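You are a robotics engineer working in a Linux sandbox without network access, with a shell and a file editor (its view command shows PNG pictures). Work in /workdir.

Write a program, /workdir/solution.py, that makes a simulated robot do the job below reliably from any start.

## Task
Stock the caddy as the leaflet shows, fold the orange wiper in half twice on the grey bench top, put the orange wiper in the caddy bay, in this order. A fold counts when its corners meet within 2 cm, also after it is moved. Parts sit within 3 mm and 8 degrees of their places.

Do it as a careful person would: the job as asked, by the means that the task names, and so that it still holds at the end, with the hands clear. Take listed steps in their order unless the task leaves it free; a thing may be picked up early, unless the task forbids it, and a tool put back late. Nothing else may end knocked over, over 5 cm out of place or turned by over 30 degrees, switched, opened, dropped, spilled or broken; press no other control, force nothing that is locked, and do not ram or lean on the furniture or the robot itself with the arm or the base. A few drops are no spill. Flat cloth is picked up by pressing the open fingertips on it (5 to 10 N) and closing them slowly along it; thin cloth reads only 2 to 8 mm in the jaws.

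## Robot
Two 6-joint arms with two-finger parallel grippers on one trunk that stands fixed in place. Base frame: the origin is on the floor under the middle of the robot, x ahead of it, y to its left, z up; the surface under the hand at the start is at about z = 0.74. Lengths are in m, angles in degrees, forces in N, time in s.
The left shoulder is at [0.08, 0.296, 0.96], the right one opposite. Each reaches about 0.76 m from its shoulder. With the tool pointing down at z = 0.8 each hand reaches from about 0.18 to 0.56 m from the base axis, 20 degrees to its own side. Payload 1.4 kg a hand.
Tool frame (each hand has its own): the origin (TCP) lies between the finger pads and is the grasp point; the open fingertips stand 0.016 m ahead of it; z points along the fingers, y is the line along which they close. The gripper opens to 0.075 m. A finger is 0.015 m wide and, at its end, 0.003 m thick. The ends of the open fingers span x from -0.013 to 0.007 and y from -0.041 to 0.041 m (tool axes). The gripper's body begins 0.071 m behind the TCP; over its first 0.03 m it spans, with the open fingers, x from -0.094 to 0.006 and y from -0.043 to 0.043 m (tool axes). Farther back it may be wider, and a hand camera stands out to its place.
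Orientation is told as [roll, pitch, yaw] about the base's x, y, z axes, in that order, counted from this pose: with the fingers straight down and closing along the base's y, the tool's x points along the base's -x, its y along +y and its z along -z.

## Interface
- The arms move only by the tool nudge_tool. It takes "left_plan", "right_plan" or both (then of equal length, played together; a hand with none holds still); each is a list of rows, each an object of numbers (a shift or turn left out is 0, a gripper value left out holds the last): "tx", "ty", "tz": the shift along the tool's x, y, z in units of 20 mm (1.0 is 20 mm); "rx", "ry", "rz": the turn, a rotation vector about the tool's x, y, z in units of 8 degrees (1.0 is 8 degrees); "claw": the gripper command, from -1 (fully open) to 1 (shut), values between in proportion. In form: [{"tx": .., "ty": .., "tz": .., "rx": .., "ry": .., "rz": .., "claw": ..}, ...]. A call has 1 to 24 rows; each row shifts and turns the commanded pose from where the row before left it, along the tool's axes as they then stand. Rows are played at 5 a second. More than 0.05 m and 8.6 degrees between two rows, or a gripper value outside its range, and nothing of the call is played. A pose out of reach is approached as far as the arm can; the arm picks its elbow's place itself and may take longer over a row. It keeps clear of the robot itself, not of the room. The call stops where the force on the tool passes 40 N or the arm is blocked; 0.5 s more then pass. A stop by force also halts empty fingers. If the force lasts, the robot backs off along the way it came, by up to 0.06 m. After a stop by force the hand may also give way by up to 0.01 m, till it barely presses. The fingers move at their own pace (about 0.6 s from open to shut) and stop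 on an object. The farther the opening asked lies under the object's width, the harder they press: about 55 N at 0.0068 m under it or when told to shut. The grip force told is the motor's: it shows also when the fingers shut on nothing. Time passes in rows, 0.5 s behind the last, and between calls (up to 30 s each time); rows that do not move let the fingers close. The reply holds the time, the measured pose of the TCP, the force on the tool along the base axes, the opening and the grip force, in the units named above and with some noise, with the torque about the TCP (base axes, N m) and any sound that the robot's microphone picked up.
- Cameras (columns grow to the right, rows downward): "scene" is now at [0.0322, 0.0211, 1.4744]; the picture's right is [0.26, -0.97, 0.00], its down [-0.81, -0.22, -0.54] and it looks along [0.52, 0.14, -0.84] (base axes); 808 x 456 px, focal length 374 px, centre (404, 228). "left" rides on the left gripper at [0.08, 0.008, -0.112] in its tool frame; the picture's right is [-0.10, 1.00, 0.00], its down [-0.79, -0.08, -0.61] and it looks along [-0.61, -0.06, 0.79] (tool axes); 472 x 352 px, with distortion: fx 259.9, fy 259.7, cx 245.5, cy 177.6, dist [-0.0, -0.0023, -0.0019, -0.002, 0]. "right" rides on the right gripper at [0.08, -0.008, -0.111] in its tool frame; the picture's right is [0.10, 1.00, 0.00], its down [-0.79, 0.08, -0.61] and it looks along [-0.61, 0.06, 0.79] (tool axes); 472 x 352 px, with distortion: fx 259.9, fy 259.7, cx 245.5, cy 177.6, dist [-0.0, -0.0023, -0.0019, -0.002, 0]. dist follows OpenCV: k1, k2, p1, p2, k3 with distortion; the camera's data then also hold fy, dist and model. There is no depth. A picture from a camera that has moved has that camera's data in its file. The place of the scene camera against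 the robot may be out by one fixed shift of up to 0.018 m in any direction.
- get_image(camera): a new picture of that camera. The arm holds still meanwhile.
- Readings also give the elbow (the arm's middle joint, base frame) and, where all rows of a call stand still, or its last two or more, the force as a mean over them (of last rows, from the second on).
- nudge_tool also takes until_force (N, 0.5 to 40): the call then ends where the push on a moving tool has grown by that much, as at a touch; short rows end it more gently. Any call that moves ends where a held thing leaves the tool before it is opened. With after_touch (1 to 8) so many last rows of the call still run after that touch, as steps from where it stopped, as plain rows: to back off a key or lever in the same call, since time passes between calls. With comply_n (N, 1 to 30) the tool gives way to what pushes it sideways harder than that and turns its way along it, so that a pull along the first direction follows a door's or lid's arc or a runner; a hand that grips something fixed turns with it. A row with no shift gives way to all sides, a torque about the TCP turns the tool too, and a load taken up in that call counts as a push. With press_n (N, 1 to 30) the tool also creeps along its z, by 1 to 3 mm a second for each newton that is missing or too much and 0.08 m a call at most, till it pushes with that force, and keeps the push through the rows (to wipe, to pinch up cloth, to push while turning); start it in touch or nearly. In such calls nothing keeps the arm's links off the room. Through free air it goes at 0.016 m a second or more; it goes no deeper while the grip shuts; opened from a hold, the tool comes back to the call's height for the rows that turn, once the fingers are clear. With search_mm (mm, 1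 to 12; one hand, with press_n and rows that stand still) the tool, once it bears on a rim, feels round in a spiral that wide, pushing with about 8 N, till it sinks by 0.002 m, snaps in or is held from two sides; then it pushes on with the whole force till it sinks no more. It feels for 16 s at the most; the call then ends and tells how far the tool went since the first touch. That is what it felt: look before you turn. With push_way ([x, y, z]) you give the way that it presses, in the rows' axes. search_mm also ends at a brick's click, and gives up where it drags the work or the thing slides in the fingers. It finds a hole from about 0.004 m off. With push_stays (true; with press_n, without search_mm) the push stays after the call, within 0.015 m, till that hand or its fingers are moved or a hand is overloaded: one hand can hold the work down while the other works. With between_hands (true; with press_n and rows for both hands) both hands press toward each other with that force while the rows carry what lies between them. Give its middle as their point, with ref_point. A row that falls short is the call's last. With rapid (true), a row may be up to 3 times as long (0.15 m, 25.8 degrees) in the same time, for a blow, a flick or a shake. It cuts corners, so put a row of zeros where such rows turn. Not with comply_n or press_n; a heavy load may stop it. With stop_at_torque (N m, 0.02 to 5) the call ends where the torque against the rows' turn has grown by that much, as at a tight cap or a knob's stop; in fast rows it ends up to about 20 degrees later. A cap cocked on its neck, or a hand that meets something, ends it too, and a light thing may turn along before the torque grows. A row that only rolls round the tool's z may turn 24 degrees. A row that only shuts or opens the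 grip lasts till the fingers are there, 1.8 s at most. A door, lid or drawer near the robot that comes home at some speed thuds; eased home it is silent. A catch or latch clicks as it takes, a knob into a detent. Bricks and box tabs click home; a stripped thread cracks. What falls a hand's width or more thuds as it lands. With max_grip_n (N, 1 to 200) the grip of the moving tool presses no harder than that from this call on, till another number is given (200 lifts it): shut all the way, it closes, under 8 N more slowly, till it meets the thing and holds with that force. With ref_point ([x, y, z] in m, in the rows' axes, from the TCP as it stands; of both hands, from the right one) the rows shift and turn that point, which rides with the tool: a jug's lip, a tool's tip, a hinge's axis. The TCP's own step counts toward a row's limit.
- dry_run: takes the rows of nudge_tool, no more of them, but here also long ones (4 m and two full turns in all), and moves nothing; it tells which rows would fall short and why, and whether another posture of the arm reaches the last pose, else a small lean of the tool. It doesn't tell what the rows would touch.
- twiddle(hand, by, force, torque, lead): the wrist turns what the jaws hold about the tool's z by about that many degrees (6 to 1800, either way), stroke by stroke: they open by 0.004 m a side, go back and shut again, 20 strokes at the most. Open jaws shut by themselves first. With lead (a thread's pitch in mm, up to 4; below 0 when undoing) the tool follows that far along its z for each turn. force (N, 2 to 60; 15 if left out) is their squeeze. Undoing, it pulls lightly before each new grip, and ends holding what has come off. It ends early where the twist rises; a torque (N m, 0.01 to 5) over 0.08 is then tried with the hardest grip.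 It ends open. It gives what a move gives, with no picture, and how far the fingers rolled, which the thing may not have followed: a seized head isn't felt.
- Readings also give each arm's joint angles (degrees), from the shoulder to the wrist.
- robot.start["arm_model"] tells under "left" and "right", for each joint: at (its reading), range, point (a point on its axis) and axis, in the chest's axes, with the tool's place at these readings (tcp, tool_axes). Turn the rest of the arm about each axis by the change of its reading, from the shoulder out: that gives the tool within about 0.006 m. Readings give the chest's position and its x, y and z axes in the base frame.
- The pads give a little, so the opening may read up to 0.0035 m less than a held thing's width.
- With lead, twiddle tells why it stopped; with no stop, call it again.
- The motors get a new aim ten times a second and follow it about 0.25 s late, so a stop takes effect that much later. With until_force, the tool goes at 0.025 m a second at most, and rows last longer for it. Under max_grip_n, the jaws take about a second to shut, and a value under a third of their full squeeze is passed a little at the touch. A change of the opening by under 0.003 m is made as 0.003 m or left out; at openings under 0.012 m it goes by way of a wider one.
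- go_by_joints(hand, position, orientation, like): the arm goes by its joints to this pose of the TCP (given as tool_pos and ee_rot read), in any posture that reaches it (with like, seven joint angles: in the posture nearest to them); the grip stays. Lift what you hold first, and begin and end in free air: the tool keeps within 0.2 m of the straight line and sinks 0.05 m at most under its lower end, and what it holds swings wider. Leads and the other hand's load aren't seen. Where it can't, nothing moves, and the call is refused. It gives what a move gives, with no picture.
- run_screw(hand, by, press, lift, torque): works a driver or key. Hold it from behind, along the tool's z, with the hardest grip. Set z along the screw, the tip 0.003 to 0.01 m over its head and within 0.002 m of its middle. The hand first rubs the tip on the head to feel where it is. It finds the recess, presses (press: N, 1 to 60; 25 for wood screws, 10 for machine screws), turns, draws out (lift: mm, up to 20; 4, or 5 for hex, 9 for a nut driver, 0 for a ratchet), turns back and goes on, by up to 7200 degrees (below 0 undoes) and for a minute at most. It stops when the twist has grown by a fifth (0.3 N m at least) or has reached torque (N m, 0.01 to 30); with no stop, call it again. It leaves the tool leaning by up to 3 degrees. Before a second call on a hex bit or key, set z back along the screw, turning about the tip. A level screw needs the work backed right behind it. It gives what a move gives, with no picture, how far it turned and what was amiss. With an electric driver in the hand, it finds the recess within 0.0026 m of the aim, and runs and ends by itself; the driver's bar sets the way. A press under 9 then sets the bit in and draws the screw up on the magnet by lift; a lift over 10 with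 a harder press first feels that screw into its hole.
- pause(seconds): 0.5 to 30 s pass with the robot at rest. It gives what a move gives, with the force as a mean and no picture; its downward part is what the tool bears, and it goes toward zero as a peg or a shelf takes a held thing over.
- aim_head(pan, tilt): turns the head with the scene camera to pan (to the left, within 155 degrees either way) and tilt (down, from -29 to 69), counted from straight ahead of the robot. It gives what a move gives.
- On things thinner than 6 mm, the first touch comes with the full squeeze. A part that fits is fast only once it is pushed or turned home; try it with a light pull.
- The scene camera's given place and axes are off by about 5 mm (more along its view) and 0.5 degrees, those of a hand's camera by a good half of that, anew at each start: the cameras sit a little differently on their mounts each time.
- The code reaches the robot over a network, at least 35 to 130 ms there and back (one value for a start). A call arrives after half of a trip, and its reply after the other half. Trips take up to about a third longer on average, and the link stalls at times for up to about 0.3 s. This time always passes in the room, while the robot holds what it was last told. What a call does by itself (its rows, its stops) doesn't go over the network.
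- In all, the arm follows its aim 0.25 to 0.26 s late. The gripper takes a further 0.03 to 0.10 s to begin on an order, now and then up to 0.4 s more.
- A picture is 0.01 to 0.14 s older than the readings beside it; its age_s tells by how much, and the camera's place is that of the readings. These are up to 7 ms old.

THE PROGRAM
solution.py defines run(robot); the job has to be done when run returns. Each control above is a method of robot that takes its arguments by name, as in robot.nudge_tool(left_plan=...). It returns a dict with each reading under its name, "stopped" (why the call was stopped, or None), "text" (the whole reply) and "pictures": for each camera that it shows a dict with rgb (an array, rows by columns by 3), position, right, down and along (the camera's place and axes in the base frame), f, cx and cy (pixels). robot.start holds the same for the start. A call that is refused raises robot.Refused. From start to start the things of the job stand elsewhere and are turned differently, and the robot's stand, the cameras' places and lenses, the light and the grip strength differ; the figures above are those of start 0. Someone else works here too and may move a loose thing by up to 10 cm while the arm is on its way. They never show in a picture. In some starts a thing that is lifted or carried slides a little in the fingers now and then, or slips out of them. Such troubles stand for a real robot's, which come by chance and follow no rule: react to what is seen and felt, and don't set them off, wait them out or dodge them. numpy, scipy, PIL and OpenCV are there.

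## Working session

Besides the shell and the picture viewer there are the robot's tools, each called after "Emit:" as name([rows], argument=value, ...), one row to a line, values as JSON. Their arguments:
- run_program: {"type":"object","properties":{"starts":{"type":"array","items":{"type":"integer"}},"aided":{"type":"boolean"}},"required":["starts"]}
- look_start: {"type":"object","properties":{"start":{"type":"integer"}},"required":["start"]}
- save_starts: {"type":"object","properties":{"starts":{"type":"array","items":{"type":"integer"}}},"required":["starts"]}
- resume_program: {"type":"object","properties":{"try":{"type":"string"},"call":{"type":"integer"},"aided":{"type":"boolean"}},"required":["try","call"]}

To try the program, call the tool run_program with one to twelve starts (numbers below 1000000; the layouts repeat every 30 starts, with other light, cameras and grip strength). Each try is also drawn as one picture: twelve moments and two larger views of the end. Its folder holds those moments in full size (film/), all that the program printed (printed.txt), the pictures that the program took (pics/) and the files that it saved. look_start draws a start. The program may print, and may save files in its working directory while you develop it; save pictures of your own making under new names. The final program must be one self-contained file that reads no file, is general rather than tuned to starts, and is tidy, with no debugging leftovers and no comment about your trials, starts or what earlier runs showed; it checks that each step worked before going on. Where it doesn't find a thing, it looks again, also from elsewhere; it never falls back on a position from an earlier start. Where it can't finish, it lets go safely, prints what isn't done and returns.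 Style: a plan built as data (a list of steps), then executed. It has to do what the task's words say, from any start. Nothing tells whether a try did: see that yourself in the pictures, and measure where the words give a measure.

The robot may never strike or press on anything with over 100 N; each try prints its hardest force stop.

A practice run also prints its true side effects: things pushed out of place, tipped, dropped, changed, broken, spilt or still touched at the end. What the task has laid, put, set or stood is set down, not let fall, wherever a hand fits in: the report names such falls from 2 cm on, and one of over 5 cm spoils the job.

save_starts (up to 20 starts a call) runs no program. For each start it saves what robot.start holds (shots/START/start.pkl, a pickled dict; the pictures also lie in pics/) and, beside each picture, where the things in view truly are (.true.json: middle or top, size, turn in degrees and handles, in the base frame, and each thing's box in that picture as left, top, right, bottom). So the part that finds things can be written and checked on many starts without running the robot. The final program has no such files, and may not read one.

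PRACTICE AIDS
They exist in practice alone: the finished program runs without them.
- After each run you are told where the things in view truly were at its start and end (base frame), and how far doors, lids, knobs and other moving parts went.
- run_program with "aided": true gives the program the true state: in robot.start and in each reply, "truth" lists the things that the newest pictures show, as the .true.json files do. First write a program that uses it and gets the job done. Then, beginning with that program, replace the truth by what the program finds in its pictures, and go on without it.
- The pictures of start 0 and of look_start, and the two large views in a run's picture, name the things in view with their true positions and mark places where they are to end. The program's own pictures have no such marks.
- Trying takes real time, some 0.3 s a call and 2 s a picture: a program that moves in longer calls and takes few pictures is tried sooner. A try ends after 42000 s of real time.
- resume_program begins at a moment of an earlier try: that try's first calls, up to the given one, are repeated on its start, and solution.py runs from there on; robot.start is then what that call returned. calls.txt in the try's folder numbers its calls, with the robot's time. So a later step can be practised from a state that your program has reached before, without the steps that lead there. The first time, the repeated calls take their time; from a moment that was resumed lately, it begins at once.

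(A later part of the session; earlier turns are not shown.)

Emit:
run_program(starts=[25,10,22,5,6,15,0,1,2,3,4,7], aided=true)

```text
start 25: the program ran to its end; ended at 852 s after 447 calls; force stops 0; side effects: none; picture: runs/143_start25/film.png
truly, at the start (base frame, m): oil bottle middle [0.507, 0.265, 0.784], turned -85.0 degrees; spirit bottle middle [0.41, 0.229, 0.778], turned -69.0 degrees; grease pot middle [0.462, 0.385, 0.764], turned 4.0 degrees; polish bottle middle [0.58, 0.252, 0.774], turned -128.0 degrees; swab tube middle [0.555, 0.142, 0.78], turned 46.0 degrees; brass brush middle [0.453, 0.217, 0.781], turned -90.0 degrees; go gauge middle [0.301, 0.254, 0.773], turned -85.0 degrees; loupe middle [0.197, 0.29, 0.761], turned 62.0 degrees; no-go gauge middle [0.254, 0.328, 0.773], turned -67.0 degrees; bristle brush middle [0.225, 0.215, 0.781], turned -93.0 degrees; orange wiper middle [0.373, -0.197, 0.763], its own corners [[0.375, -0.222, 0.741], [0.304, -0.263, 0.741], [0.411, -0.177, 0.748], [0.425, -0.092, 0.741]], 23% lying open; grey bench top top [0.498, -0.16, 0.74], turned -90.0 degrees; caddy bay top [0.298, 0.055, 0.744], turned -90.0 degrees; care caddy middle [0.348, 0.055, 0.752], turned -90.0 degrees; leaflet middle [0.707, -0.02, 0.873], turned -88.0 degrees
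truly, at the end (base frame, m): oil bottle middle [0.507, 0.265, 0.784], turned -85.0 degrees; spirit bottle middle [0.41, 0.229, 0.778], turned -69.0 degrees; grease pot middle [0.462, 0.385, 0.764], turned 4.0 degrees; polish bottle middle [0.58, 0.252, 0.774], turned -128.0 degrees; swab tube middle [0.555, 0.142, 0.78], turned 46.0 degrees; brass brush middle [0.453, 0.217, 0.781], turned -90.0 degrees; go gauge middle [0.301, 0.254, 0.773], turned -85.0 degrees; loupe middle [0.197, 0.29, 0.761], turned 62.0 degrees; no-go gauge middle [0.254, 0.328, 0.773], turned -67.0 degrees; bristle brush middle [0.225, 0.215, 0.781], turned -93.0 degrees; orange wiper middle [0.364, -0.247, 0.743], its own corners [[0.319, -0.401, 0.749], [0.287, -0.381, 0.741], [0.293, -0.092, 0.746], [0.303, -0.124, 0.744]], 52% lying open; grey bench top top [0.498, -0.16, 0.74], turned -90.0 degrees; caddy bay top [0.298, 0.055, 0.744], turned -90.0 degrees

start 10: the program ran to its end; ended at 915 s after 537 calls; force stops 0; side effects: none; picture: runs/143_start10/film.png
truly, at the start (base frame, m): oil bottle middle [0.657, 0.218, 0.784], turned -141.0 degrees; spirit bottle middle [0.432, 0.379, 0.778], turned 60.0 degrees; grease pot middle [0.621, 0.282, 0.764], turned 175.0 degrees; polish bottle middle [0.462, 0.266, 0.774], turned -141.0 degrees; brass brush middle [0.516, 0.292, 0.781], turned -58.0 degrees; go gauge middle [0.35, 0.187, 0.773], turned -100.0 degrees; loupe middle [0.541, 0.198, 0.761], turned 136.0 degrees; no-go gauge middle [0.447, 0.313, 0.773], turned -69.0 degrees; bristle brush middle [0.448, 0.192, 0.781], turned -62.0 degrees; orange wiper middle [0.545, -0.233, 0.762], its own corners [[0.55, -0.249, 0.741], [0.5, -0.331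, 0.749], [0.569, -0.22, 0.741], [0.552, -0.126, 0.741]], 21% lying open; grey bench top top [0.648, -0.16, 0.74], turned -90.0 degrees; caddy bay top [0.448, 0.055, 0.744], turned -90.0 degrees; care caddy middle [0.498, 0.055, 0.752], turned -90.0 degrees
truly, at the end (base frame, m): oil bottle middle [0.657, 0.218, 0.784], turned -141.0 degrees; spirit bottle middle [0.432, 0.379, 0.778], turned 60.0 degrees; grease pot middle [0.621, 0.282, 0.764], turned 175.0 degrees; polish bottle middle [0.462, 0.266, 0.774], turned -141.0 degrees; swab tube middle [0.716, 0.376, 0.78], turned 49.0 degrees; brass brush middle [0.516, 0.292, 0.781], turned -58.0 degrees; go gauge middle [0.35, 0.187, 0.773], turned -100.0 degrees; loupe middle [0.541, 0.198, 0.761], turned 136.0 degrees; no-go gauge middle [0.447, 0.313, 0.773], turned -69.0 degrees; bristle brush middle [0.448, 0.192, 0.781], turned -62.0 degrees; orange wiper middle [0.421, -0.247, 0.745], its own corners [[0.365, -0.379, 0.766], [0.356, -0.106, 0.743], [0.357, -0.097, 0.741], [0.365, -0.374, 0.743]], 47% lying open; grey bench top top [0.648, -0.16, 0.74], turned -90.0 degrees; caddy bay top [0.447, 0.064, 0.744], turned -92.0 degrees

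start 22: the program ran to its end; ended at 867 s after 484 calls; force stops 0; side effects: none; picture: runs/143_start22/film.png
truly, at the start (base frame, m): oil bottle middle [0.51, 0.236, 0.784], turned -8.0 degrees; spirit bottle middle [0.483, 0.383, 0.778], turned -88.0 degrees; grease pot middle [0.6, 0.145, 0.764], turned -93.0 degrees; polish bottle middle [0.619, 0.246, 0.774], turned 14.0 degrees; swab tube middle [0.284, 0.372, 0.78], turned 147.0 degrees; brass brush middle [0.437, 0.232, 0.781], turned -111.0 degrees; go gauge middle [0.317, 0.189, 0.773], turned -103.0 degrees; loupe middle [0.303, 0.226, 0.761], turned 92.0 degrees; no-go gauge middle [0.312, 0.273, 0.773], turned -71.0 degrees; bristle brush middle [0.441, 0.19, 0.781], turned -72.0 degrees; orange wiper middle [0.458, -0.279, 0.765], its own corners [[0.468, -0.284, 0.741], [0.403, -0.355, 0.741], [0.501, -0.26, 0.76], [0.473, -0.17, 0.741]], 19% lying open; grey bench top top [0.548, -0.16, 0.74], turned -90.0 degrees; caddy bay top [0.348, 0.055, 0.744], turned -90.0 degrees; care caddy middle [0.398, 0.055, 0.752], turned -90.0 degrees
truly, at the end (base frame, m): oil bottle middle [0.51, 0.236, 0.784], turned -8.0 degrees; spirit bottle middle [0.483, 0.383, 0.778], turned -88.0 degrees; grease pot middle [0.6, 0.145, 0.764], turned -93.0 degrees; polish bottle middle [0.619, 0.246, 0.774], turned 14.0 degrees; swab tube middle [0.284, 0.372, 0.78], turned 147.0 degrees; brass brush middle [0.437, 0.232, 0.781], turned -111.0 degrees; go gauge middle [0.317, 0.189, 0.773], turned -103.0 degrees; loupe middle [0.303, 0.226, 0.761], turned 92.0 degrees; no-go gauge middle [0.312, 0.273, 0.773], turned -71.0 degrees; bristle brush middle [0.441, 0.19, 0.781], turned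 -72.0 degrees; orange wiper middle [0.442, -0.258, 0.743], its own corners [[0.303, -0.411, 0.741], [0.569, -0.383, 0.752], [0.59, -0.111, 0.741], [0.297, -0.123, 0.741]], 95% lying open; grey bench top top [0.548, -0.16, 0.74], turned -90.0 degrees; caddy bay top [0.348, 0.055, 0.744], turned -90.0 degrees

start 5: the program ran to its end; ended at 839 s after 509 calls; force stops 0; side effects: none; picture: runs/143_start5/film.png
truly, at the start (base frame, m): oil bottle middle [0.484, 0.358, 0.784], turned 125.0 degrees; spirit bottle middle [0.522, 0.534, 0.778], turned -100.0 degrees; grease pot middle [0.558, 0.401, 0.764], turned -142.0 degrees; polish bottle middle [0.389, 0.493, 0.774], turned 100.0 degrees; swab tube middle [0.729, 0.411, 0.78], turned -170.0 degrees; brass brush middle [0.505, 0.45, 0.781], turned -93.0 degrees; go gauge middle [0.408, 0.442, 0.773], turned -98.0 degrees; loupe middle [0.614, 0.388, 0.761], turned 88.0 degrees; no-go gauge middle [0.298, 0.451, 0.773], turned -85.0 degrees; bristle brush middle [0.367, 0.337, 0.781], turned -95.0 degrees; orange wiper middle [0.541, -0.046, 0.763], its own corners [[0.544, -0.053, 0.743], [0.485, -0.125, 0.741], [0.559, -0.022, 0.741], [0.564, 0.069, 0.741]], 24% lying open; caddy bay top [0.398, 0.205, 0.744], turned -90.0 degrees; care caddy middle [0.448, 0.205, 0.752], turned -90.0 degrees
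truly, at the end (base frame, m): oil bottle middle [0.57, 0.279, 0.788], turned 113.0 degrees; spirit bottle middle [0.569, 0.241, 0.781], turned -111.0 degrees; grease pot middle [0.571, 0.205, 0.768], turned 127.0 degrees; polish bottle middle [0.569, 0.167, 0.778], turned -2.0 degrees; swab tube middle [0.571, 0.131, 0.784], turned -170.0 degrees; brass brush middle [0.521, 0.28, 0.785], turned -118.0 degrees; go gauge middle [0.52, 0.243, 0.776], turned 160.0 degrees; loupe middle [0.52, 0.205, 0.765], turned 70.0 degrees; no-go gauge middle [0.521, 0.168, 0.777], turned 143.0 degrees; bristle brush middle [0.521, 0.132, 0.785], turned -105.0 degrees; orange wiper middle [0.379, -0.183, 0.755], its own corners [[0.348, -0.095, 0.761], [0.359, -0.027, 0.746], [0.511, -0.153, 0.747], [0.355, -0.255, 0.776]], 41% lying open; grey bench top top [0.598, -0.01, 0.74], turned -90.0 degrees; caddy bay top [0.398, 0.205, 0.744], turned -90.0 degrees

start 6: the program ran to its end; ended at 832 s after 585 calls; force stops 0; side effects: none; picture: runs/143_start6/film.png
truly, at the start (base frame, m): oil bottle middle [0.556, 0.306, 0.784], turned 54.0 degrees; spirit bottle middle [0.795, 0.426, 0.778], turned -130.0 degrees; grease pot middle [0.399, 0.462, 0.764], turned -112.0 degrees; polish bottle middle [0.328, 0.315, 0.774], turned -159.0 degrees; swab tube middle [0.443, 0.383, 0.78], turned 158.0 degrees; brass brush middle [0.502, 0.376, 0.781], turned -59.0 degrees; go gauge middle [0.495, 0.333, 0.773], turned -95.0 degrees; loupe middle [0.649, 0.418, 0.761], turned 76.0 degrees; no-go gauge middle [0.351, 0.364, 0.773], turned -58.0 degrees; bristle brush middle [0.405, 0.322, 0.781], turned -78.0 degrees; orange wiper middle [0.6, -0.101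, 0.763], its own corners [[0.59, -0.102, 0.742], [0.541, -0.19, 0.746], [0.63, -0.075, 0.759], [0.63, 0.018, 0.744]], 25% lying open; caddy bay top [0.448, 0.155, 0.744], turned -90.0 degrees; care caddy middle [0.498, 0.155, 0.752], turned -90.0 degrees
truly, at the end (base frame, m): oil bottle middle [0.62, 0.229, 0.788], turned 36.0 degrees; spirit bottle middle [0.621, 0.192, 0.781], turned -124.0 degrees; grease pot middle [0.62, 0.155, 0.768], turned -100.0 degrees; polish bottle middle [0.62, 0.119, 0.778], turned 89.0 degrees; swab tube middle [0.62, 0.081, 0.784], turned 145.0 degrees; brass brush middle [0.572, 0.228, 0.785], turned -70.0 degrees; go gauge middle [0.571, 0.192, 0.776], turned -133.0 degrees; loupe middle [0.57, 0.156, 0.765], turned 50.0 degrees; no-go gauge middle [0.57, 0.119, 0.777], turned -93.0 degrees; bristle brush middle [0.57, 0.081, 0.785], turned -102.0 degrees; orange wiper middle [0.407, -0.163, 0.743], its own corners [[0.347, -0.316, 0.746], [0.337, -0.019, 0.741], [0.341, -0.025, 0.758], [0.343, -0.297, 0.746]], 49% lying open; grey bench top top [0.648, -0.06, 0.74], turned -90.0 degrees; caddy bay top [0.448, 0.155, 0.744], turned -90.0 degrees

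start 15: the program ran to its end; ended at 878 s after 532 calls; force stops 0; side effects: none; picture: runs/143_start15/film.png
truly, at the start (base frame, m): oil bottle middle [0.523, 0.217, 0.784], turned 109.0 degrees; spirit bottle middle [0.594, 0.31, 0.778], turned -38.0 degrees; grease pot middle [0.623, 0.209, 0.764], turned -127.0 degrees; polish bottle middle [0.395, 0.28, 0.774], turned 78.0 degrees; swab tube middle [0.46, 0.299, 0.78], turned -11.0 degrees; brass brush middle [0.523, 0.279, 0.781], turned -75.0 degrees; go gauge middle [0.341, 0.217, 0.773], turned -99.0 degrees; loupe middle [0.345, 0.321, 0.761], turned -153.0 degrees; no-go gauge middle [0.343, 0.267, 0.773], turned -120.0 degrees; bristle brush middle [0.425, 0.228, 0.781], turned -87.0 degrees; orange wiper middle [0.539, -0.325, 0.765], its own corners [[0.526, -0.315, 0.741], [0.492, -0.413, 0.741], [0.579, -0.31, 0.741], [0.567, -0.213, 0.748]], 19% lying open; grey bench top top [0.598, -0.16, 0.74], turned -90.0 degrees; caddy bay top [0.398, 0.055, 0.744], turned -90.0 degrees; care caddy middle [0.448, 0.055, 0.752], turned -90.0 degrees
truly, at the end (base frame, m): oil bottle middle [0.57, 0.13, 0.788], turned 96.0 degrees; spirit bottle middle [0.571, 0.093, 0.781], turned -116.0 degrees; grease pot middle [0.57, 0.054, 0.768], turned 155.0 degrees; polish bottle middle [0.571, 0.017, 0.778], turned 8.0 degrees; swab tube middle [0.569, -0.018, 0.784], turned -11.0 degrees; brass brush middle [0.522, 0.128, 0.785], turned -75.0 degrees; go gauge middle [0.521, 0.093, 0.777], turned -158.0 degrees; loupe middle [0.521, 0.056, 0.765], turned 159.0 degrees; no-go gauge middle [0.415, 0.197, 0.748], turned -113.0 degrees; bristle brush middle [0.52, -0.019,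 0.785], turned -112.0 degrees; orange wiper middle [0.431, -0.378, 0.751], its own corners [[0.316, -0.289, 0.741], [0.37, -0.557, 0.759], [0.384, -0.331, 0.741], [0.527, -0.211, 0.741]], 53% lying open; grey bench top top [0.598, -0.16, 0.74], turned -90.0 degrees; caddy bay top [0.398, 0.055, 0.744], turned -90.0 degrees

start 0: the program ran to its end; ended at 857 s after 490 calls; force stops 0; side effects: none; picture: runs/143_start0/film.png
truly, at the start (base frame, m): spirit bottle middle [0.304, 0.44, 0.778], turned 89.0 degrees; grease pot middle [0.709, 0.355, 0.764], turned -65.0 degrees; polish bottle middle [0.298, 0.344, 0.774], turned 88.0 degrees; swab tube middle [0.407, 0.429, 0.78], turned 78.0 degrees; brass brush middle [0.587, 0.288, 0.781], turned -69.0 degrees; go gauge middle [0.465, 0.403, 0.773], turned -94.0 degrees; loupe middle [0.537, 0.34, 0.761], turned -34.0 degrees; no-go gauge middle [0.393, 0.343, 0.773], turned -64.0 degrees; bristle brush middle [0.352, 0.333, 0.781], turned -68.0 degrees; orange wiper middle [0.424, -0.151, 0.764], its own corners [[0.425, -0.152, 0.741], [0.429, -0.251, 0.747], [0.478, -0.137, 0.753], [0.371, -0.069, 0.741]], 18% lying open; grey bench top top [0.598, -0.06, 0.74], turned -90.0 degrees; caddy bay top [0.398, 0.155, 0.744], turned -90.0 degrees; care caddy middle [0.448, 0.155, 0.752], turned -90.0 degrees
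truly, at the end (base frame, m): oil bottle middle [0.612, 0.344, 0.784], turned -157.0 degrees; spirit bottle middle [0.304, 0.44, 0.778], turned 89.0 degrees; grease pot middle [0.709, 0.355, 0.764], turned -65.0 degrees; polish bottle middle [0.298, 0.344, 0.774], turned 88.0 degrees; swab tube middle [0.407, 0.429, 0.78], turned 78.0 degrees; brass brush middle [0.587, 0.288, 0.781], turned -69.0 degrees; go gauge middle [0.465, 0.403, 0.773], turned -94.0 degrees; loupe middle [0.537, 0.34, 0.761], turned -34.0 degrees; no-go gauge middle [0.393, 0.343, 0.773], turned -64.0 degrees; bristle brush middle [0.352, 0.333, 0.781], turned -68.0 degrees; orange wiper middle [0.48, -0.135, 0.747], its own corners [[0.615, -0.275, 0.741], [0.338, -0.263, 0.745], [0.372, -0.021, 0.741], [0.573, -0.006, 0.781]], 73% lying open; grey bench top top [0.598, -0.06, 0.74], turned -90.0 degrees; caddy bay top [0.398, 0.155, 0.744], turned -90.0 degrees

start 1: the program ran to its end; ended at 827 s after 453 calls; force stops 0; side effects: none; picture: runs/143_start1/film.png
truly, at the start (base frame, m): oil bottle middle [0.482, 0.333, 0.784], turned 59.0 degrees; grease pot middle [0.513, 0.272, 0.764], turned -103.0 degrees; polish bottle middle [0.621, 0.205, 0.774], turned 28.0 degrees; swab tube middle [0.294, 0.373, 0.78], turned 173.0 degrees; brass brush middle [0.423, 0.301, 0.781], turned -76.0 degrees; go gauge middle [0.285, 0.298, 0.773], turned -120.0 degrees; loupe middle [0.555, 0.34, 0.761], turned -21.0 degrees; no-go gauge middle [0.323, 0.33, 0.773], turned -71.0 degrees; bristle brush middle [0.371, 0.283, 0.781], turned -89.0 degrees; orange wiper middle [0.482, -0.222, 0.766], its own corners [[0.471, -0.211, 0.741], [0.436, -0.305, 0.741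], [0.522, -0.212, 0.741], [0.487, -0.108, 0.741]], 19% lying open; grey bench top top [0.548, -0.11, 0.74], turned -90.0 degrees; caddy bay top [0.348, 0.105, 0.744], turned -90.0 degrees; care caddy middle [0.398, 0.105, 0.752], turned -90.0 degrees
truly, at the end (base frame, m): oil bottle middle [0.482, 0.333, 0.784], turned 59.0 degrees; spirit bottle middle [0.641, 0.359, 0.778], turned -139.0 degrees; grease pot middle [0.513, 0.272, 0.764], turned -103.0 degrees; polish bottle middle [0.621, 0.205, 0.774], turned 28.0 degrees; swab tube middle [0.294, 0.373, 0.78], turned 173.0 degrees; brass brush middle [0.423, 0.301, 0.781], turned -76.0 degrees; go gauge middle [0.285, 0.298, 0.773], turned -120.0 degrees; loupe middle [0.555, 0.34, 0.761], turned -21.0 degrees; no-go gauge middle [0.323, 0.33, 0.773], turned -71.0 degrees; bristle brush middle [0.371, 0.283, 0.781], turned -89.0 degrees; orange wiper middle [0.465, -0.191, 0.744], its own corners [[0.589, -0.041, 0.754], [0.608, -0.295, 0.742], [0.343, -0.354, 0.747], [0.316, -0.065, 0.76]], 87% lying open; grey bench top top [0.548, -0.11, 0.74], turned -90.0 degrees; caddy bay top [0.348, 0.105, 0.744], turned -90.0 degrees

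start 2: the program ran to its end; ended at 873 s after 535 calls; force stops 0; side effects: none; picture: runs/143_start2/film.png
truly, at the start (base frame, m): oil bottle middle [0.673, 0.097, 0.784], turned -25.0 degrees; spirit bottle middle [0.434, 0.396, 0.778], turned 99.0 degrees; grease pot middle [0.646, 0.214, 0.764], turned 51.0 degrees; polish bottle middle [0.497, 0.35, 0.774], turned -48.0 degrees; swab tube middle [0.575, 0.346, 0.78], turned -146.0 degrees; brass brush middle [0.493, 0.302, 0.781], turned -73.0 degrees; go gauge middle [0.363, 0.246, 0.773], turned -62.0 degrees; loupe middle [0.504, 0.241, 0.761], turned 89.0 degrees; no-go gauge middle [0.283, 0.22, 0.773], turned -106.0 degrees; bristle brush middle [0.436, 0.254, 0.781], turned -82.0 degrees; orange wiper middle [0.546, -0.233, 0.764], its own corners [[0.55, -0.258, 0.741], [0.528, -0.312, 0.744], [0.571, -0.208, 0.751], [0.534, -0.111, 0.741]], 25% lying open; grey bench top top [0.598, -0.16, 0.74], turned -90.0 degrees; caddy bay top [0.398, 0.055, 0.744], turned -90.0 degrees; care caddy middle [0.448, 0.055, 0.752], turned -90.0 degrees
truly, at the end (base frame, m): oil bottle middle [0.673, 0.097, 0.784], turned -25.0 degrees; spirit bottle middle [0.434, 0.396, 0.778], turned 99.0 degrees; grease pot middle [0.646, 0.214, 0.764], turned 51.0 degrees; polish bottle middle [0.497, 0.35, 0.774], turned -48.0 degrees; swab tube middle [0.575, 0.346, 0.78], turned -146.0 degrees; brass brush middle [0.493, 0.302, 0.781], turned -73.0 degrees; go gauge middle [0.363, 0.246, 0.773], turned -62.0 degrees; loupe middle [0.504, 0.241, 0.761], turned 89.0 degrees; no-go gauge middle [0.283, 0.22, 0.773], turned -106.0 degrees; bristle brush middle [0.436, 0.254, 0.781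], turned -82.0 degrees; orange wiper middle [0.352, -0.221, 0.748], its own corners [[0.294, -0.098, 0.741], [0.29, -0.257, 0.756], [0.274, -0.267, 0.746], [0.294, -0.108, 0.758]], 39% lying open; grey bench top top [0.598, -0.16, 0.74], turned -90.0 degrees; caddy bay top [0.398, 0.055, 0.744], turned -90.0 degrees

start 3: the program ran to its end; ended at 828 s after 492 calls; force stops 0; side effects: none; picture: runs/143_start3/film.png
truly, at the start (base frame, m): oil bottle middle [0.387, 0.395, 0.784], turned -43.0 degrees; spirit bottle middle [0.698, 0.391, 0.778], turned 142.0 degrees; grease pot middle [0.318, 0.297, 0.764], turned -92.0 degrees; polish bottle middle [0.565, 0.319, 0.774], turned 123.0 degrees; swab tube middle [0.467, 0.314, 0.78], turned 97.0 degrees; brass brush middle [0.62, 0.351, 0.781], turned -60.0 degrees; go gauge middle [0.36, 0.285, 0.773], turned -116.0 degrees; loupe middle [0.678, 0.327, 0.761], turned 93.0 degrees; no-go gauge middle [0.41, 0.291, 0.773], turned -69.0 degrees; bristle brush middle [0.571, 0.239, 0.781], turned -63.0 degrees; orange wiper middle [0.599, -0.229, 0.763], its own corners [[0.594, -0.241, 0.742], [0.592, -0.314, 0.741], [0.639, -0.219, 0.741], [0.57, -0.114, 0.741]], 22% lying open; grey bench top top [0.648, -0.11, 0.74], turned -90.0 degrees; caddy bay top [0.448, 0.105, 0.744], turned -90.0 degrees; care caddy middle [0.498, 0.105, 0.752], turned -90.0 degrees
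truly, at the end (base frame, m): oil bottle middle [0.62, 0.179, 0.788], turned -70.0 degrees; spirit bottle middle [0.619, 0.142, 0.781], turned 136.0 degrees; grease pot middle [0.619, 0.105, 0.768], turned -119.0 degrees; polish bottle middle [0.621, 0.067, 0.778], turned 129.0 degrees; swab tube middle [0.621, 0.031, 0.784], turned 100.0 degrees; brass brush middle [0.57, 0.179, 0.785], turned -78.0 degrees; go gauge middle [0.571, 0.142, 0.776], turned -171.0 degrees; loupe middle [0.57, 0.106, 0.765], turned 74.0 degrees; no-go gauge middle [0.572, 0.068, 0.776], turned -93.0 degrees; bristle brush middle [0.572, 0.031, 0.785], turned -63.0 degrees; orange wiper middle [0.42, -0.196, 0.743], its own corners [[0.336, -0.045, 0.745], [0.366, -0.052, 0.746], [0.368, -0.344, 0.745], [0.341, -0.342, 0.741]], 55% lying open; grey bench top top [0.648, -0.11, 0.74], turned -90.0 degrees; caddy bay top [0.448, 0.105, 0.744], turned -90.0 degrees

start 4: the program ran to its end; ended at 851 s after 440 calls; force stops 0; side effects: none; picture: runs/143_start4/film.png
truly, at the start (base frame, m): oil bottle middle [0.644, 0.328, 0.784], turned 156.0 degrees; spirit bottle middle [0.38, 0.391, 0.778], turned 57.0 degrees; grease pot middle [0.551, 0.257, 0.764], turned 90.0 degrees; polish bottle middle [0.31, 0.408, 0.774], turned 50.0 degrees; swab tube middle [0.603, 0.235, 0.78], turned -153.0 degrees; brass brush middle [0.478, 0.303, 0.781], turned -66.0 degrees; go gauge middle [0.411, 0.321, 0.773], turned -60.0 degrees; loupe middle [0.293, 0.254, 0.761], turned 95.0 degrees; no-go gauge middle [0.303, 0.348, 0.773], turned -78.0 degrees; bristle brush middle [0.462, 0.245, 0.781], turned -114.0 degrees; orange wiper middle [0.481, -0.258, 0.769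], its own corners [[0.482, -0.264, 0.741], [0.432, -0.335, 0.745], [0.512, -0.3, 0.741], [0.541, -0.16, 0.742]], 18% lying open; grey bench top top [0.598, -0.11, 0.74], turned -90.0 degrees; caddy bay top [0.398, 0.105, 0.744], turned -90.0 degrees; care caddy middle [0.448, 0.105, 0.752], turned -90.0 degrees
truly, at the end (base frame, m): oil bottle middle [0.644, 0.328, 0.784], turned 156.0 degrees; spirit bottle middle [0.38, 0.391, 0.778], turned 57.0 degrees; grease pot middle [0.551, 0.257, 0.764], turned 90.0 degrees; polish bottle middle [0.31, 0.408, 0.774], turned 50.0 degrees; swab tube middle [0.603, 0.235, 0.78], turned -153.0 degrees; brass brush middle [0.478, 0.303, 0.781], turned -66.0 degrees; go gauge middle [0.411, 0.321, 0.773], turned -60.0 degrees; loupe middle [0.293, 0.254, 0.761], turned 95.0 degrees; no-go gauge middle [0.303, 0.348, 0.773], turned -78.0 degrees; bristle brush middle [0.462, 0.245, 0.781], turned -114.0 degrees; orange wiper middle [0.392, -0.17, 0.746], its own corners [[0.292, -0.276, 0.741], [0.462, -0.332, 0.741], [0.57, -0.065, 0.747], [0.289, -0.021, 0.752]], 78% lying open; grey bench top top [0.598, -0.11, 0.74], turned -90.0 degrees; caddy bay top [0.398, 0.105, 0.744], turned -90.0 degrees
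solution.py:1913: RuntimeWarning: Mean of empty slice.
  return heading_of(self.points[np.linalg.norm(self.points - tip, axis=1) < 0.03].mean(0) - tip)
  ret = um.true_divide(

start 7: the program ran to its end; ended at 838 s after 440 calls; force stops 0; side effects: none; picture: runs/143_start7/film.png
truly, at the start (base frame, m): oil bottle middle [0.527, 0.409, 0.784], turned -39.0 degrees; spirit bottle middle [0.327, 0.471, 0.778], turned 145.0 degrees; grease pot middle [0.615, 0.465, 0.764], turned 28.0 degrees; polish bottle middle [0.488, 0.348, 0.774], turned -71.0 degrees; swab tube middle [0.668, 0.354, 0.78], turned -70.0 degrees; brass brush middle [0.418, 0.415, 0.781], turned -82.0 degrees; go gauge middle [0.352, 0.348, 0.773], turned -96.0 degrees; loupe middle [0.531, 0.511, 0.761], turned 18.0 degrees; no-go gauge middle [0.378, 0.454, 0.773], turned -55.0 degrees; bristle brush middle [0.398, 0.359, 0.781], turned -86.0 degrees; orange wiper middle [0.448, -0.138, 0.76], its own corners [[0.449, -0.149, 0.741], [0.394, -0.229, 0.745], [0.455, -0.099, 0.774], [0.455, -0.026, 0.741]], 23% lying open; grey bench top top [0.598, -0.01, 0.74], turned -90.0 degrees; caddy bay top [0.398, 0.205, 0.744], turned -90.0 degrees; care caddy middle [0.448, 0.205, 0.752], turned -90.0 degrees
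truly, at the end (base frame, m): oil bottle middle [0.527, 0.409, 0.784], turned -39.0 degrees; spirit bottle middle [0.327, 0.471, 0.778], turned 145.0 degrees; grease pot middle [0.615, 0.465, 0.764], turned 28.0 degrees; polish bottle middle [0.488, 0.348, 0.774], turned -71.0 degrees; swab tube middle [0.668, 0.354, 0.78], turned -70.0 degrees; brass brush middle [0.418, 0.415, 0.781], turned -82.0 degrees; go gauge middle [0.352, 0.348, 0.773], turned -96.0 degrees; loupe middle [0.531, 0.511, 0.761], turned 18.0 degrees; no-go gauge middle [0.378, 0.454, 0.773], turned -55.0 degrees; bristle brush middle [0.398, 0.359, 0.781], turned -86.0 degrees; orange wiper middle [0.385, -0.136, 0.744], its own corners [[0.513, 0.016, 0.756], [0.513, -0.26, 0.759], [0.282, -0.298, 0.741], [0.265, -0.013, 0.741]], 84% lying open; grey bench top top [0.598, -0.01, 0.74], turned -90.0 degrees; caddy bay top [0.398, 0.205, 0.744], turned -90.0 degrees
```

```bash
cd /workdir/dev; ./RR.sh 12; grep -hE "PARTS|Error" ../runs/143_*/log.txt
```

```text
143_start0: unfold- drawback- drawback+c177 fold1(31/39)+c196 !first_fold_do_not_meet align(16/20)- drawback- unfold- unfold- t 856.6
143_start1: unfold- unfold- drawback- drawback- smooth- smooth+c259 fold1(19/32)+c277 align(4/3)+c317 fold2(30)+c341 stow(25)- unfold+c453 t 827.0
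143_start10: unfold+c100 !_now_the_measured_one) fold1(249/240)- drawback+c140 fold1(35/21)+c159 !first_fold_do_not_meet align(119/39)- unfold- smooth- unfold+c423 fold1(42/16)+c443 !first_fold_do_not_meet align(24/9)- t 915.0
143_start15: !_now_the_measured_one) !_now_the_measured_one) !-go_gauge_is_not_found !-go_gauge_is_not_found !-go_gauge_is_not_found !he_wiper_where_it_lies unfold- t 877.9
143_start2: unfold- unfold- drawback- drawback+c221 fold1(29/31)+c240 !first_fold_do_not_meet align(10/16)- drawback- unfold- drawback+c451 fold1(27/19)+c470 !he_wiper_where_it_lies align(20/21)- t 872.9
143_start22: unfold- smooth- smooth- !id_not_catch_the_wiper smooth- unfold- drawback+c271 fold1(29/62)+c290 !he_wiper_where_it_lies align(8/28)- drawback- unfold+c484 t 866.8
143_start25: unfold- unfold- unfold- fetch- unfold- unfold- drawback+c427 fold1(39/34)+c447 t 852.3
143_start3: unfold- unfold- unfold+c473 fold1(31/27)+c492 t 828.2
143_start4: unfold- drawback- !_now_the_measured_one) drawback- !id_not_catch_the_wiper unfold- unfold- unfold- fetch- unfold- unfold- drawback- t 851.1
143_start5: unfold- !he_wiper_where_it_lies smooth- !he_wiper_where_it_lies smooth- !he_wiper_where_it_lies smooth- unfold+c403 fold1(27/29)+c422 align(8/16)+c445 fold2(45)+c471 stow(36)+c493 fetch- t 838.8
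143_start6: !not_go_into_its_socket !not_go_into_its_socket unfold+c470 fold1(15/30)+c489 !first_fold_do_not_meet align(19/18)- t 832.0
143_start7: unfold- unfold- !id_not_catch_the_wiper unfold- fetch- unfold- unfold- drawback- drawback- t 838.0
[773s c437 t702.2] PARTS 9
[370s c213 t304.5] PARTS 10
[368s c209 t296.9] PARTS 10
[698s c390 t527.1] PARTS 10
```

```bash
cd /workdir/runs; for R in 143_start0 143_start1 143_start10 143_start2 143_start22 143_start5 143_start6; do echo == $R; awk '/RESULT fold1 True/{on=1} on{print} /RESULT align/{on=0}' $R/log.txt | grep -E "SHIFTS|closed \[0|RESULT align|TROUB|wiper plies" | sed -E 's/array//g; s/^\[[0-9]*s (c[0-9]*) t[0-9.]*\]/\1/; s/sides.*//; s/ +/ /g; s/[()\x27]//g' | python3 -c "
import sys,re,ast
out=[]
for l in sys.stdin:
    if 'wiper plies' in l:
        c=ast.literal_eval(re.search(r'\[\[.*\]\]',l)[0]); out.append('\n  z'+str([round(1e3*(p[2]-0.74)) for p in c]))
    else: out.append(re.sub(r'left: |right: |\.(?=[ \]])','',l.strip()))
print(' '.join(out))
"; done
```

```text
== 143_start0

  z[1, 6, 6, 9] c199 SHIFTS {[-34., -19], [-29., -9]} c209 closed [0.002, 0.002] 
  z[1, 10, 11, 7] c218 SHIFTS {[ 3., 19], [-6., 3]} c228 closed [0.0022, 0.0022] 
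  z[1, 10, 1, 3] c238 SHIFTS {[ 4., -10], [ 5., -7]} c248 closed [0.002, 0.002] 
  z[1, 14, 8, 8] c257 SHIFTS {[11., 12], [ 1., -2]} c266 closed [0.002] 
  z[1, 12, 18, 8] c274 SHIFTS {[-4., -2], [ 12., -19]} c283 closed [0.0015] c288 TROUBLE align the corners of the first fold do not meet c291 RESULT align False
== 143_start1

  z[9, 14, 1, 11] c280 SHIFTS {[ 2., 18], [-29., 8]} c290 closed [0.0017, 0.0023] 
  z[2, 8, 3, 4] c299 SHIFTS {[-4., -6], [ 5., -13]} c307 closed [0.0023, 0.002] 
  z[3, 5, 3, 3] c315 SHIFTS {[ 3., -2], [ 1., -3]} c317 RESULT align True
== 143_start10

  z[12, 1, 1, 3] c162 SHIFTS {[-31., -12], [-17., -12]} c172 closed [0.002, 0.002] 
  z[5, 1, 1, 2] c180 SHIFTS {[ 9., 11], [ -9., -22]} c190 closed [0.002, 0.002] 
  z[1, 1, 2, 4] c200 SHIFTS {[ -9., -19], [ -5., -52]} c208 closed [0.002, 0.0018] 
  z[3, 1, 1, 1] c218 SHIFTS {[11., 1], [ 6., -45]} c227 closed [0.002, 0.0018] 
  z[1, 9, 1, 1] c238 SHIFTS {[ 63., 101], [-11., 37]} c238 TROUBLE align the corners of the first fold do not meet c241 RESULT align False 
  z[1, 1, 1, 13] c446 SHIFTS {[13., 10], [21., 34]} c455 closed [0.0022, 0.003] 
  z[6, 2, 1, 20] c465 SHIFTS {[ 2., -2], [31., 9]} c472 closed [0.0035] 
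  z[9, 2, 1, 25] c481 SHIFTS {[2., 9], [ 13., -28]} c491 closed [0.002, 0.01] 
  z[8, 4, 1, 21] c499 SHIFTS {[2., 6], [ 1., -20]} c507 closed [0.002, 0.0025] 
  z[21, 2, 1, 1] c517 SHIFTS {[ 5., 13], [ -9., -15]} c527 closed [0.002, 0.002] c534 TROUBLE align the corners of the first fold do not meet c537 RESULT align False
== 143_start2

  z[1, 5, 4, 19] c243 SHIFTS {[-27., 9], [-26., 9]} c252 closed [0.0022, 0.002] 
  z[1, 6, 6, 8] c260 SHIFTS {[3., 5], [ 6., -9]} c269 closed [0.0023] 
  z[1, 5, 5, 10] c277 SHIFTS {[4., 9], [ 12., -21]} c287 closed [0.0022, 0.0025] 
  z[1, 3, 9, 8] c297 SHIFTS {[ 9., 18], [-1., 0]} c304 closed [0.002] 
  z[1, 7, 6, 11] c313 SHIFTS {[-9., -2], [14., -8]} c323 closed [0.0022, 0.0022] c329 TROUBLE align the corners of the first fold do not meet c332 RESULT align False 
  z[1, 1, 1, 13] c473 SHIFTS {[ 2., 24], [-11., 16]} c482 closed [0.0022, 0.0036] 
  z[1, 5, 1, 19] c491 SHIFTS {[-3., 10], [ 1., 18]} c501 closed [0.002, 0.0034] 
  z[1, 8, 1, 18] c511 SHIFTS {[-1., 5], [ 8., 14]} c522 closed [0.0054] 
  z[1, 16, 6, 18] c532 SHIFTS {[ 0., 10], [16., 10]} c532 TROUBLE align the hands cannot take the wiper where it lies c535 RESULT align False
== 143_start22

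  z[9, 1, 6, 3] c293 SHIFTS {[-62., 0], [-25., -13]} c303 closed [0.0, 0.0023] 
  z[3, 1, 7, 3] c311 SHIFTS {[-50., 6], [-2., -5]} c318 closed [0.0023] 
  z[1, 1, 3, 1] c327 SHIFTS {[ 2., 18], [ 1., -2]} c336 closed [0.0015] 
  z[1, 1, 2, 1] c345 SHIFTS {[ 4., -3], [ 42., -28]} c352 closed [0.0023] 
  z[1, 1, 3, 1] c361 SHIFTS {[21., 18], [-3., 8]} c361 TROUBLE align the hands cannot take the wiper where it lies c364 RESULT align False
== 143_start5

  z[1, 7, 4, 22] c425 SHIFTS {[-26., 3], [-10., 20]} c435 closed [0.0018, 0.0024] 
  z[1, 7, 5, 21] c443 SHIFTS {[-3., 5], [2., 3]} c445 RESULT align True
== 143_start6

  z[6, 1, 1, 14] c492 SHIFTS {[-29., -9], [ 2., -13]} c502 closed [0.0016, 0.0] 
  z[5, 1, 10, 10] c512 SHIFTS {[-6., -9], [ 8., -14]} c522 closed [0.0021, 0.0022] 
  z[5, 1, 1, 8] c531 SHIFTS {[ 9., 13], [ 3., -3]} c539 closed [0.0022] 
  z[5, 1, 16, 10] c547 SHIFTS {[ 1., -7], [ 11., -19]} c557 closed [0.0021, 0.0022] 
  z[5, 1, 5, 8] c565 SHIFTS {[6., 1], [ 3., -6]} c575 closed [0.0021, 0.0022] c582 TROUBLE align the corners of the first fold do not meet c585 RESULT align False
```

```bash
cd /workdir/dev; cat > r2.py <<'EOF'
import sys,glob,pickle,numpy as np,cv2
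from lib import *
# r2.py cols RUN[:a-b] ... : rectified corner regions at each ply measurement
cols=int(sys.argv[1]); ims=[]; N=156
for a in sys.argv[2:]:
    R,_,rg=a.partition(':'); fs=sorted(glob.glob(f'../runs/{R}/v*.pkl')); ps=sorted(glob.glob(f'../runs/{R}/s*_plies.pkl'))
    if rg: i,j=map(int,rg.split('-')); ps=ps[i:j+1]
    for h in SIDE:
      row=[]
      for p in ps:
        d=pickle.load(open(p,'rb')); v=load_view(fs[d['views'][h]]); m=at_height(d['hem'][h]+[0.02,-0.015*SIDE[h],0],WIPER_Z+0.001)
        g=np.linspace(0.055,-0.055,N); px=v.project(m+g[:,None,None]*level(0)+g[None,:,None]*level(90))
        im=np.clip(v.sample(px)*1.2,0,255).astype(np.uint8)[...,::-1].copy()
        for q,c in ((d['lower'][h],(255,0,0)),(d['top'][h],(0,255,0))):
            q=v.on_plane(v.project(q),m[2]); cv2.circle(im,(int(N/2-(q[1]-m[1])*N/0.11),int(N/2-(q[0]-m[0])*N/0.11)),2,c,-1)
        cv2.putText(im,R.split('start')[1]+h[0]+str(d['views'][h]),(2,12),0,0.4,(0,255,0)); row.append(im)
      ims+=row+[row[0]*0]*(-len(row)%cols)
rows=[np.hstack(ims[i:i+cols]) for i in range(0,len(ims),cols)]
if len(rows)>6:
    rows+=[rows[0]*0]*(len(rows)%2); k=len(rows)//2; k+=k%2; rows+=[rows[0]*0]*(2*k-len(rows)); out=np.hstack([np.vstack(rows[:k]),np.vstack(rows[k:])])
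else: out=np.vstack(rows)
cv2.imwrite('../view/v.png',out)
EOF
python3 r2.py 5 143_start0 143_start10:0-4 143_start10:5-9 143_start2:0-4 143_start2:5-8 143_start22
```

```text
(no output)
```

View /workdir/view/v.png

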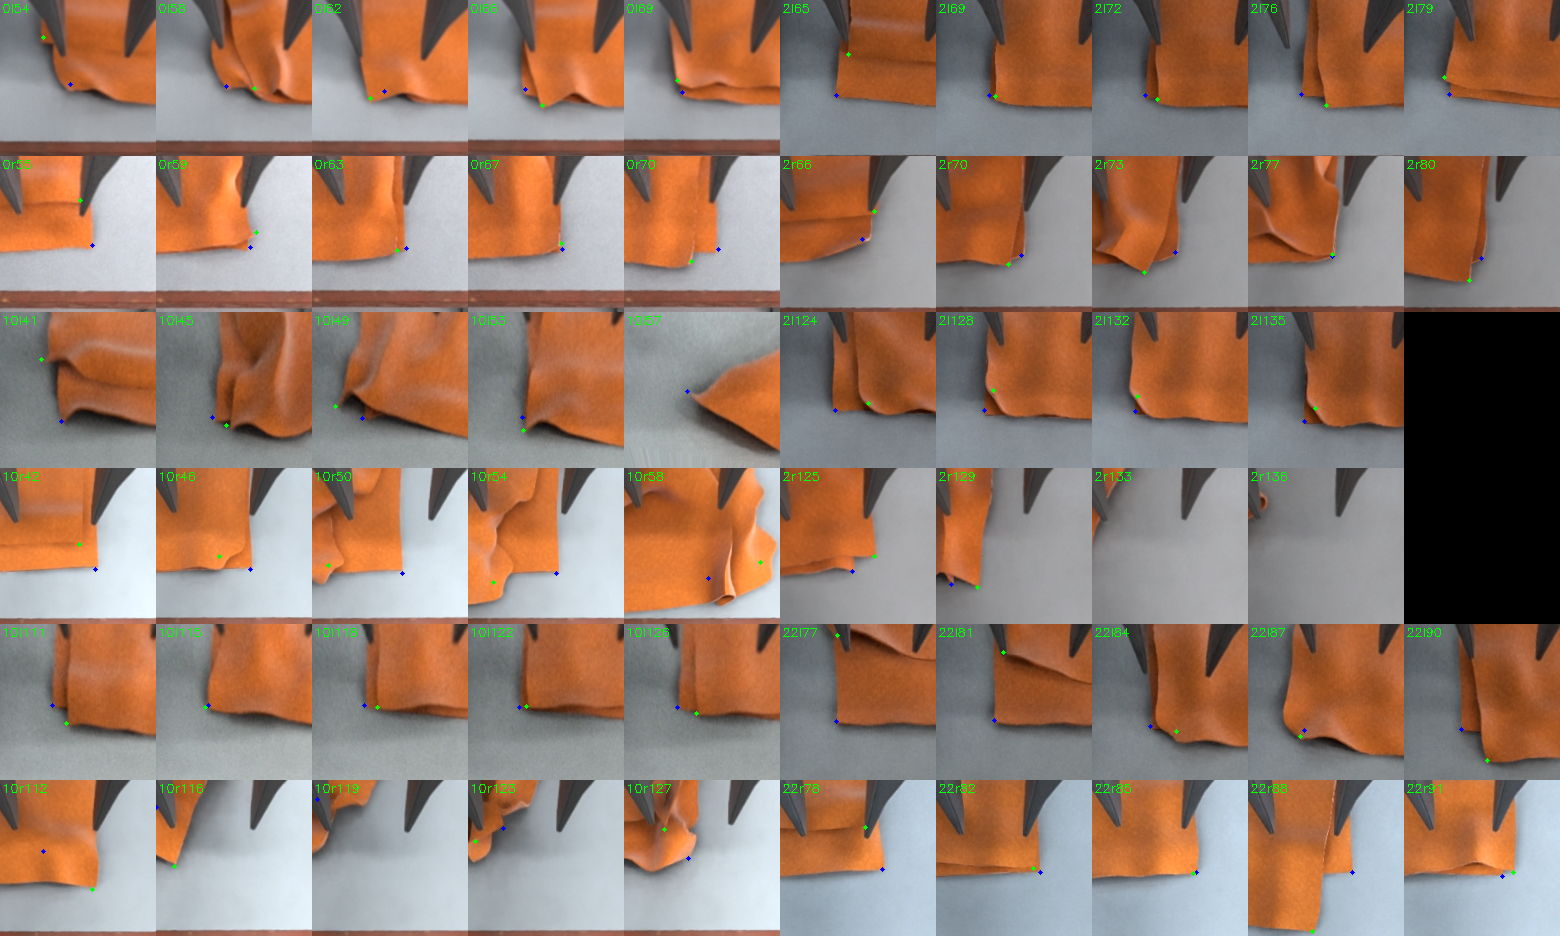

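```bash
cd /workdir/dev; cat > a1.py <<'EOF'
import re,glob,sys,numpy as np
num=lambda s:[float(x) for x in re.findall(r'-?\d+\.?\d*',s)]
for f in sorted(glob.glob(f'../runs/{sys.argv[1]}_*/log.txt')):
    L=open(f).read().split('\n'); idx=[i for i,l in enumerate(L) if 'SHIFTS' in l]
    for i,j in zip(idx,idx[1:]):
        seg=L[i:j]
        if any('RESULT' in l for l in seg): continue
        t=[l for l in seg if '] touch' in l]
        if len(t)<2: continue
        a=num(L[i].split('SHIFTS')[1]); b=num(L[j].split('SHIFTS')[1]); o=[]
        for k,h in enumerate(('left','right')):
            m=re.search(f"'{h}': \\(array\\(\\[(.*?)\\]\\), array\\(\\[(.*?)\\]",t[-1])
            if m: o.append(f"{h[0]} dz {num(m[1])[2]:4.1f} F {num(m[2])[2]:4.1f} {a[2*k]:4.0f},{a[2*k+1]*(1-2*k):3.0f} -> {b[2*k]:4.0f},{b[2*k+1]*(1-2*k):3.0f}")
        print(f.split('/')[2][4:].ljust(8),' | '.join(o))
EOF
python3 a1.py 143 | head -40; cat > s1.py <<'EOF'
import sys,glob,re,numpy as np,cv2
from lib import *
# s1.py RUN lanes tags : scene crops at the moments whose log line matches
R=sys.argv[1]; rows=[]; cols=int(sys.argv[4]); S=110
for n in sys.argv[2].split(','):
    D=f'../runs/{R}_start{n}'; vs={}
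    for f in sorted(glob.glob(D+'/v*scene.pkl')):
        v=load_view(f); vs[v.calls]=v
    row=[]
    for l in open(D+'/log.txt'):
        m=re.match(r'\[\d+s c(\d+) t([\d.]+)\] ('+sys.argv[3]+')',l)
        if not m or int(m[1]) not in vs: continue
        v=vs[int(m[1])]; w=v.truth['orange wiper']; c=np.array(w['own_corners']); mid=np.array([0.44,v.truth['caddy bay']['centre'][1]-0.33 if 0 else w['centre'][1],0.742]); mid[0]=w['centre'][0]
        g=np.linspace(0.24,-0.24,S); px=v.project(mid+g[:,None,None]*level(0)+g[None,:,None]*level(90)); im=np.clip(v.sample(px)*1.2,0,255).astype(np.uint8)[...,::-1].copy()
        for q in c:
            q=v.on_plane(v.project(q),mid[2]); cv2.circle(im,(int(S/2-(q[1]-mid[1])*S/0.48),int(S/2-(q[0]-mid[0])*S/0.48)),2,(255,0,0),-1)
        cv2.putText(im,n+' '+l.split('] ')[1].replace('RESULT ','').replace('# ','').replace('False','-').replace('True','+')[:11].strip(),(1,9),0,0.33,(0,90,0)); cv2.putText(im,m[1],(1,S-3),0,0.33,(0,90,0)); row.append(im)
    row=row[:2*cols]; row+=[row[0]*0]*(-len(row)%cols); rows+=[np.hstack(row[i:i+cols]) for i in range(0,len(row),cols)]
cv2.imwrite('../view/v.png',np.vstack(rows))
EOF
python3 s1.py 143 25,4,7,22,1,2 '# start|# drawn|# triangle|RESULT (unf|dra|smo|fet)' 16
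```

```text
start0   l dz -3.1 F  1.0  -34,-19 ->    3, 19 | r dz -1.7 F  0.5  -29,  9 ->   -6, -3
start0   l dz -3.3 F  3.1    3, 19 ->    4,-10 | r dz -2.9 F  1.8   -6, -3 ->    5,  7
start0   l dz -3.1 F  2.3    4,-10 ->   11, 12 | r dz -2.4 F  0.8    5,  7 ->    1,  2
start0   l dz -2.9 F  2.7   11, 12 ->   -4, -2
start1   l dz -0.8 F  4.8    2, 18 ->   -4, -6 | r dz -2.8 F  0.9  -29, -8 ->    5, 13
start1   l dz -1.1 F  3.1   -4, -6 ->    3, -2 | r dz -2.5 F  1.2    5, 13 ->    1,  3
start10  l dz -1.3 F  3.7  -31,-12 ->    9, 11 | r dz -2.0 F  2.4  -17, 12 ->   -9, 22
start10  l dz -0.7 F  0.7    9, 11 ->   -9,-19 | r dz -0.0 F  4.5   -9, 22 ->   -5, 52
start10  l dz  1.7 F  3.4   -9,-19 ->   11,  1 | r dz  0.1 F  3.8   -5, 52 ->    6, 45
start10  l dz -1.8 F  1.2   11,  1 ->   63,101 | r dz -1.1 F  3.7    6, 45 ->  -11,-37
start10  l dz -2.0 F  5.8   13, 10 ->    2, -2 | r dz  1.1 F  2.6   21,-34 ->   31, -9
start10  r dz -0.3 F  3.5   31, -9 ->   13, 28
start10  l dz -2.0 F  3.3    2,  9 ->    2,  6 | r dz -0.7 F  3.0   13, 28 ->    1, 20
start10  l dz -1.5 F  4.6    2,  6 ->    5, 13 | r dz -2.6 F  3.4    1, 20 ->   -9, 15
start2   l dz -2.2 F  2.8  -27,  9 ->    3,  5 | r dz -2.7 F  1.8  -26, -9 ->    6,  9
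start2   r dz -2.0 F  1.9    6,  9 ->   12, 21
start2   l dz -1.8 F  1.9    4,  9 ->    9, 18 | r dz -2.9 F  2.0   12, 21 ->   -1, -0
start2   l dz -1.8 F  2.2    9, 18 ->   -9, -2
start2   l dz -2.5 F  4.8    2, 24 ->   -3, 10 | r dz -1.1 F  2.6  -11,-16 ->    1,-18
start2   l dz -1.7 F  2.2   -3, 10 ->   -1,  5 | r dz  0.2 F  3.7    1,-18 ->    8,-14
start2   r dz  4.6 F -0.7    8,-14 ->   16,-10
start22  r dz -1.4 F  4.2  -25, 13 ->   -2,  5
start22  l dz  0.5 F  1.0  -50,  6 ->    2, 18
start22  l dz -1.6 F  4.2    2, 18 ->    4, -3
start22  r dz -1.1 F  2.5   42, 28 ->   -3, -8
start5   l dz  0.2 F  3.7  -26,  3 ->   -3,  5 | r dz -3.1 F  2.2  -10,-20 ->    2, -3
start6   l dz  0.1 F  3.0  -29, -9 ->   -6, -9
start6   l dz -0.3 F  2.4   -6, -9 ->    9, 13 | r dz -3.0 F  1.3    8, 14 ->    3,  3
start6   l dz -0.2 F  2.7    9, 13 ->    1, -7
start6   l dz -0.6 F  6.0    1, -7 ->    6,  1 | r dz -2.8 F  1.9   11, 19 ->    3,  6
```

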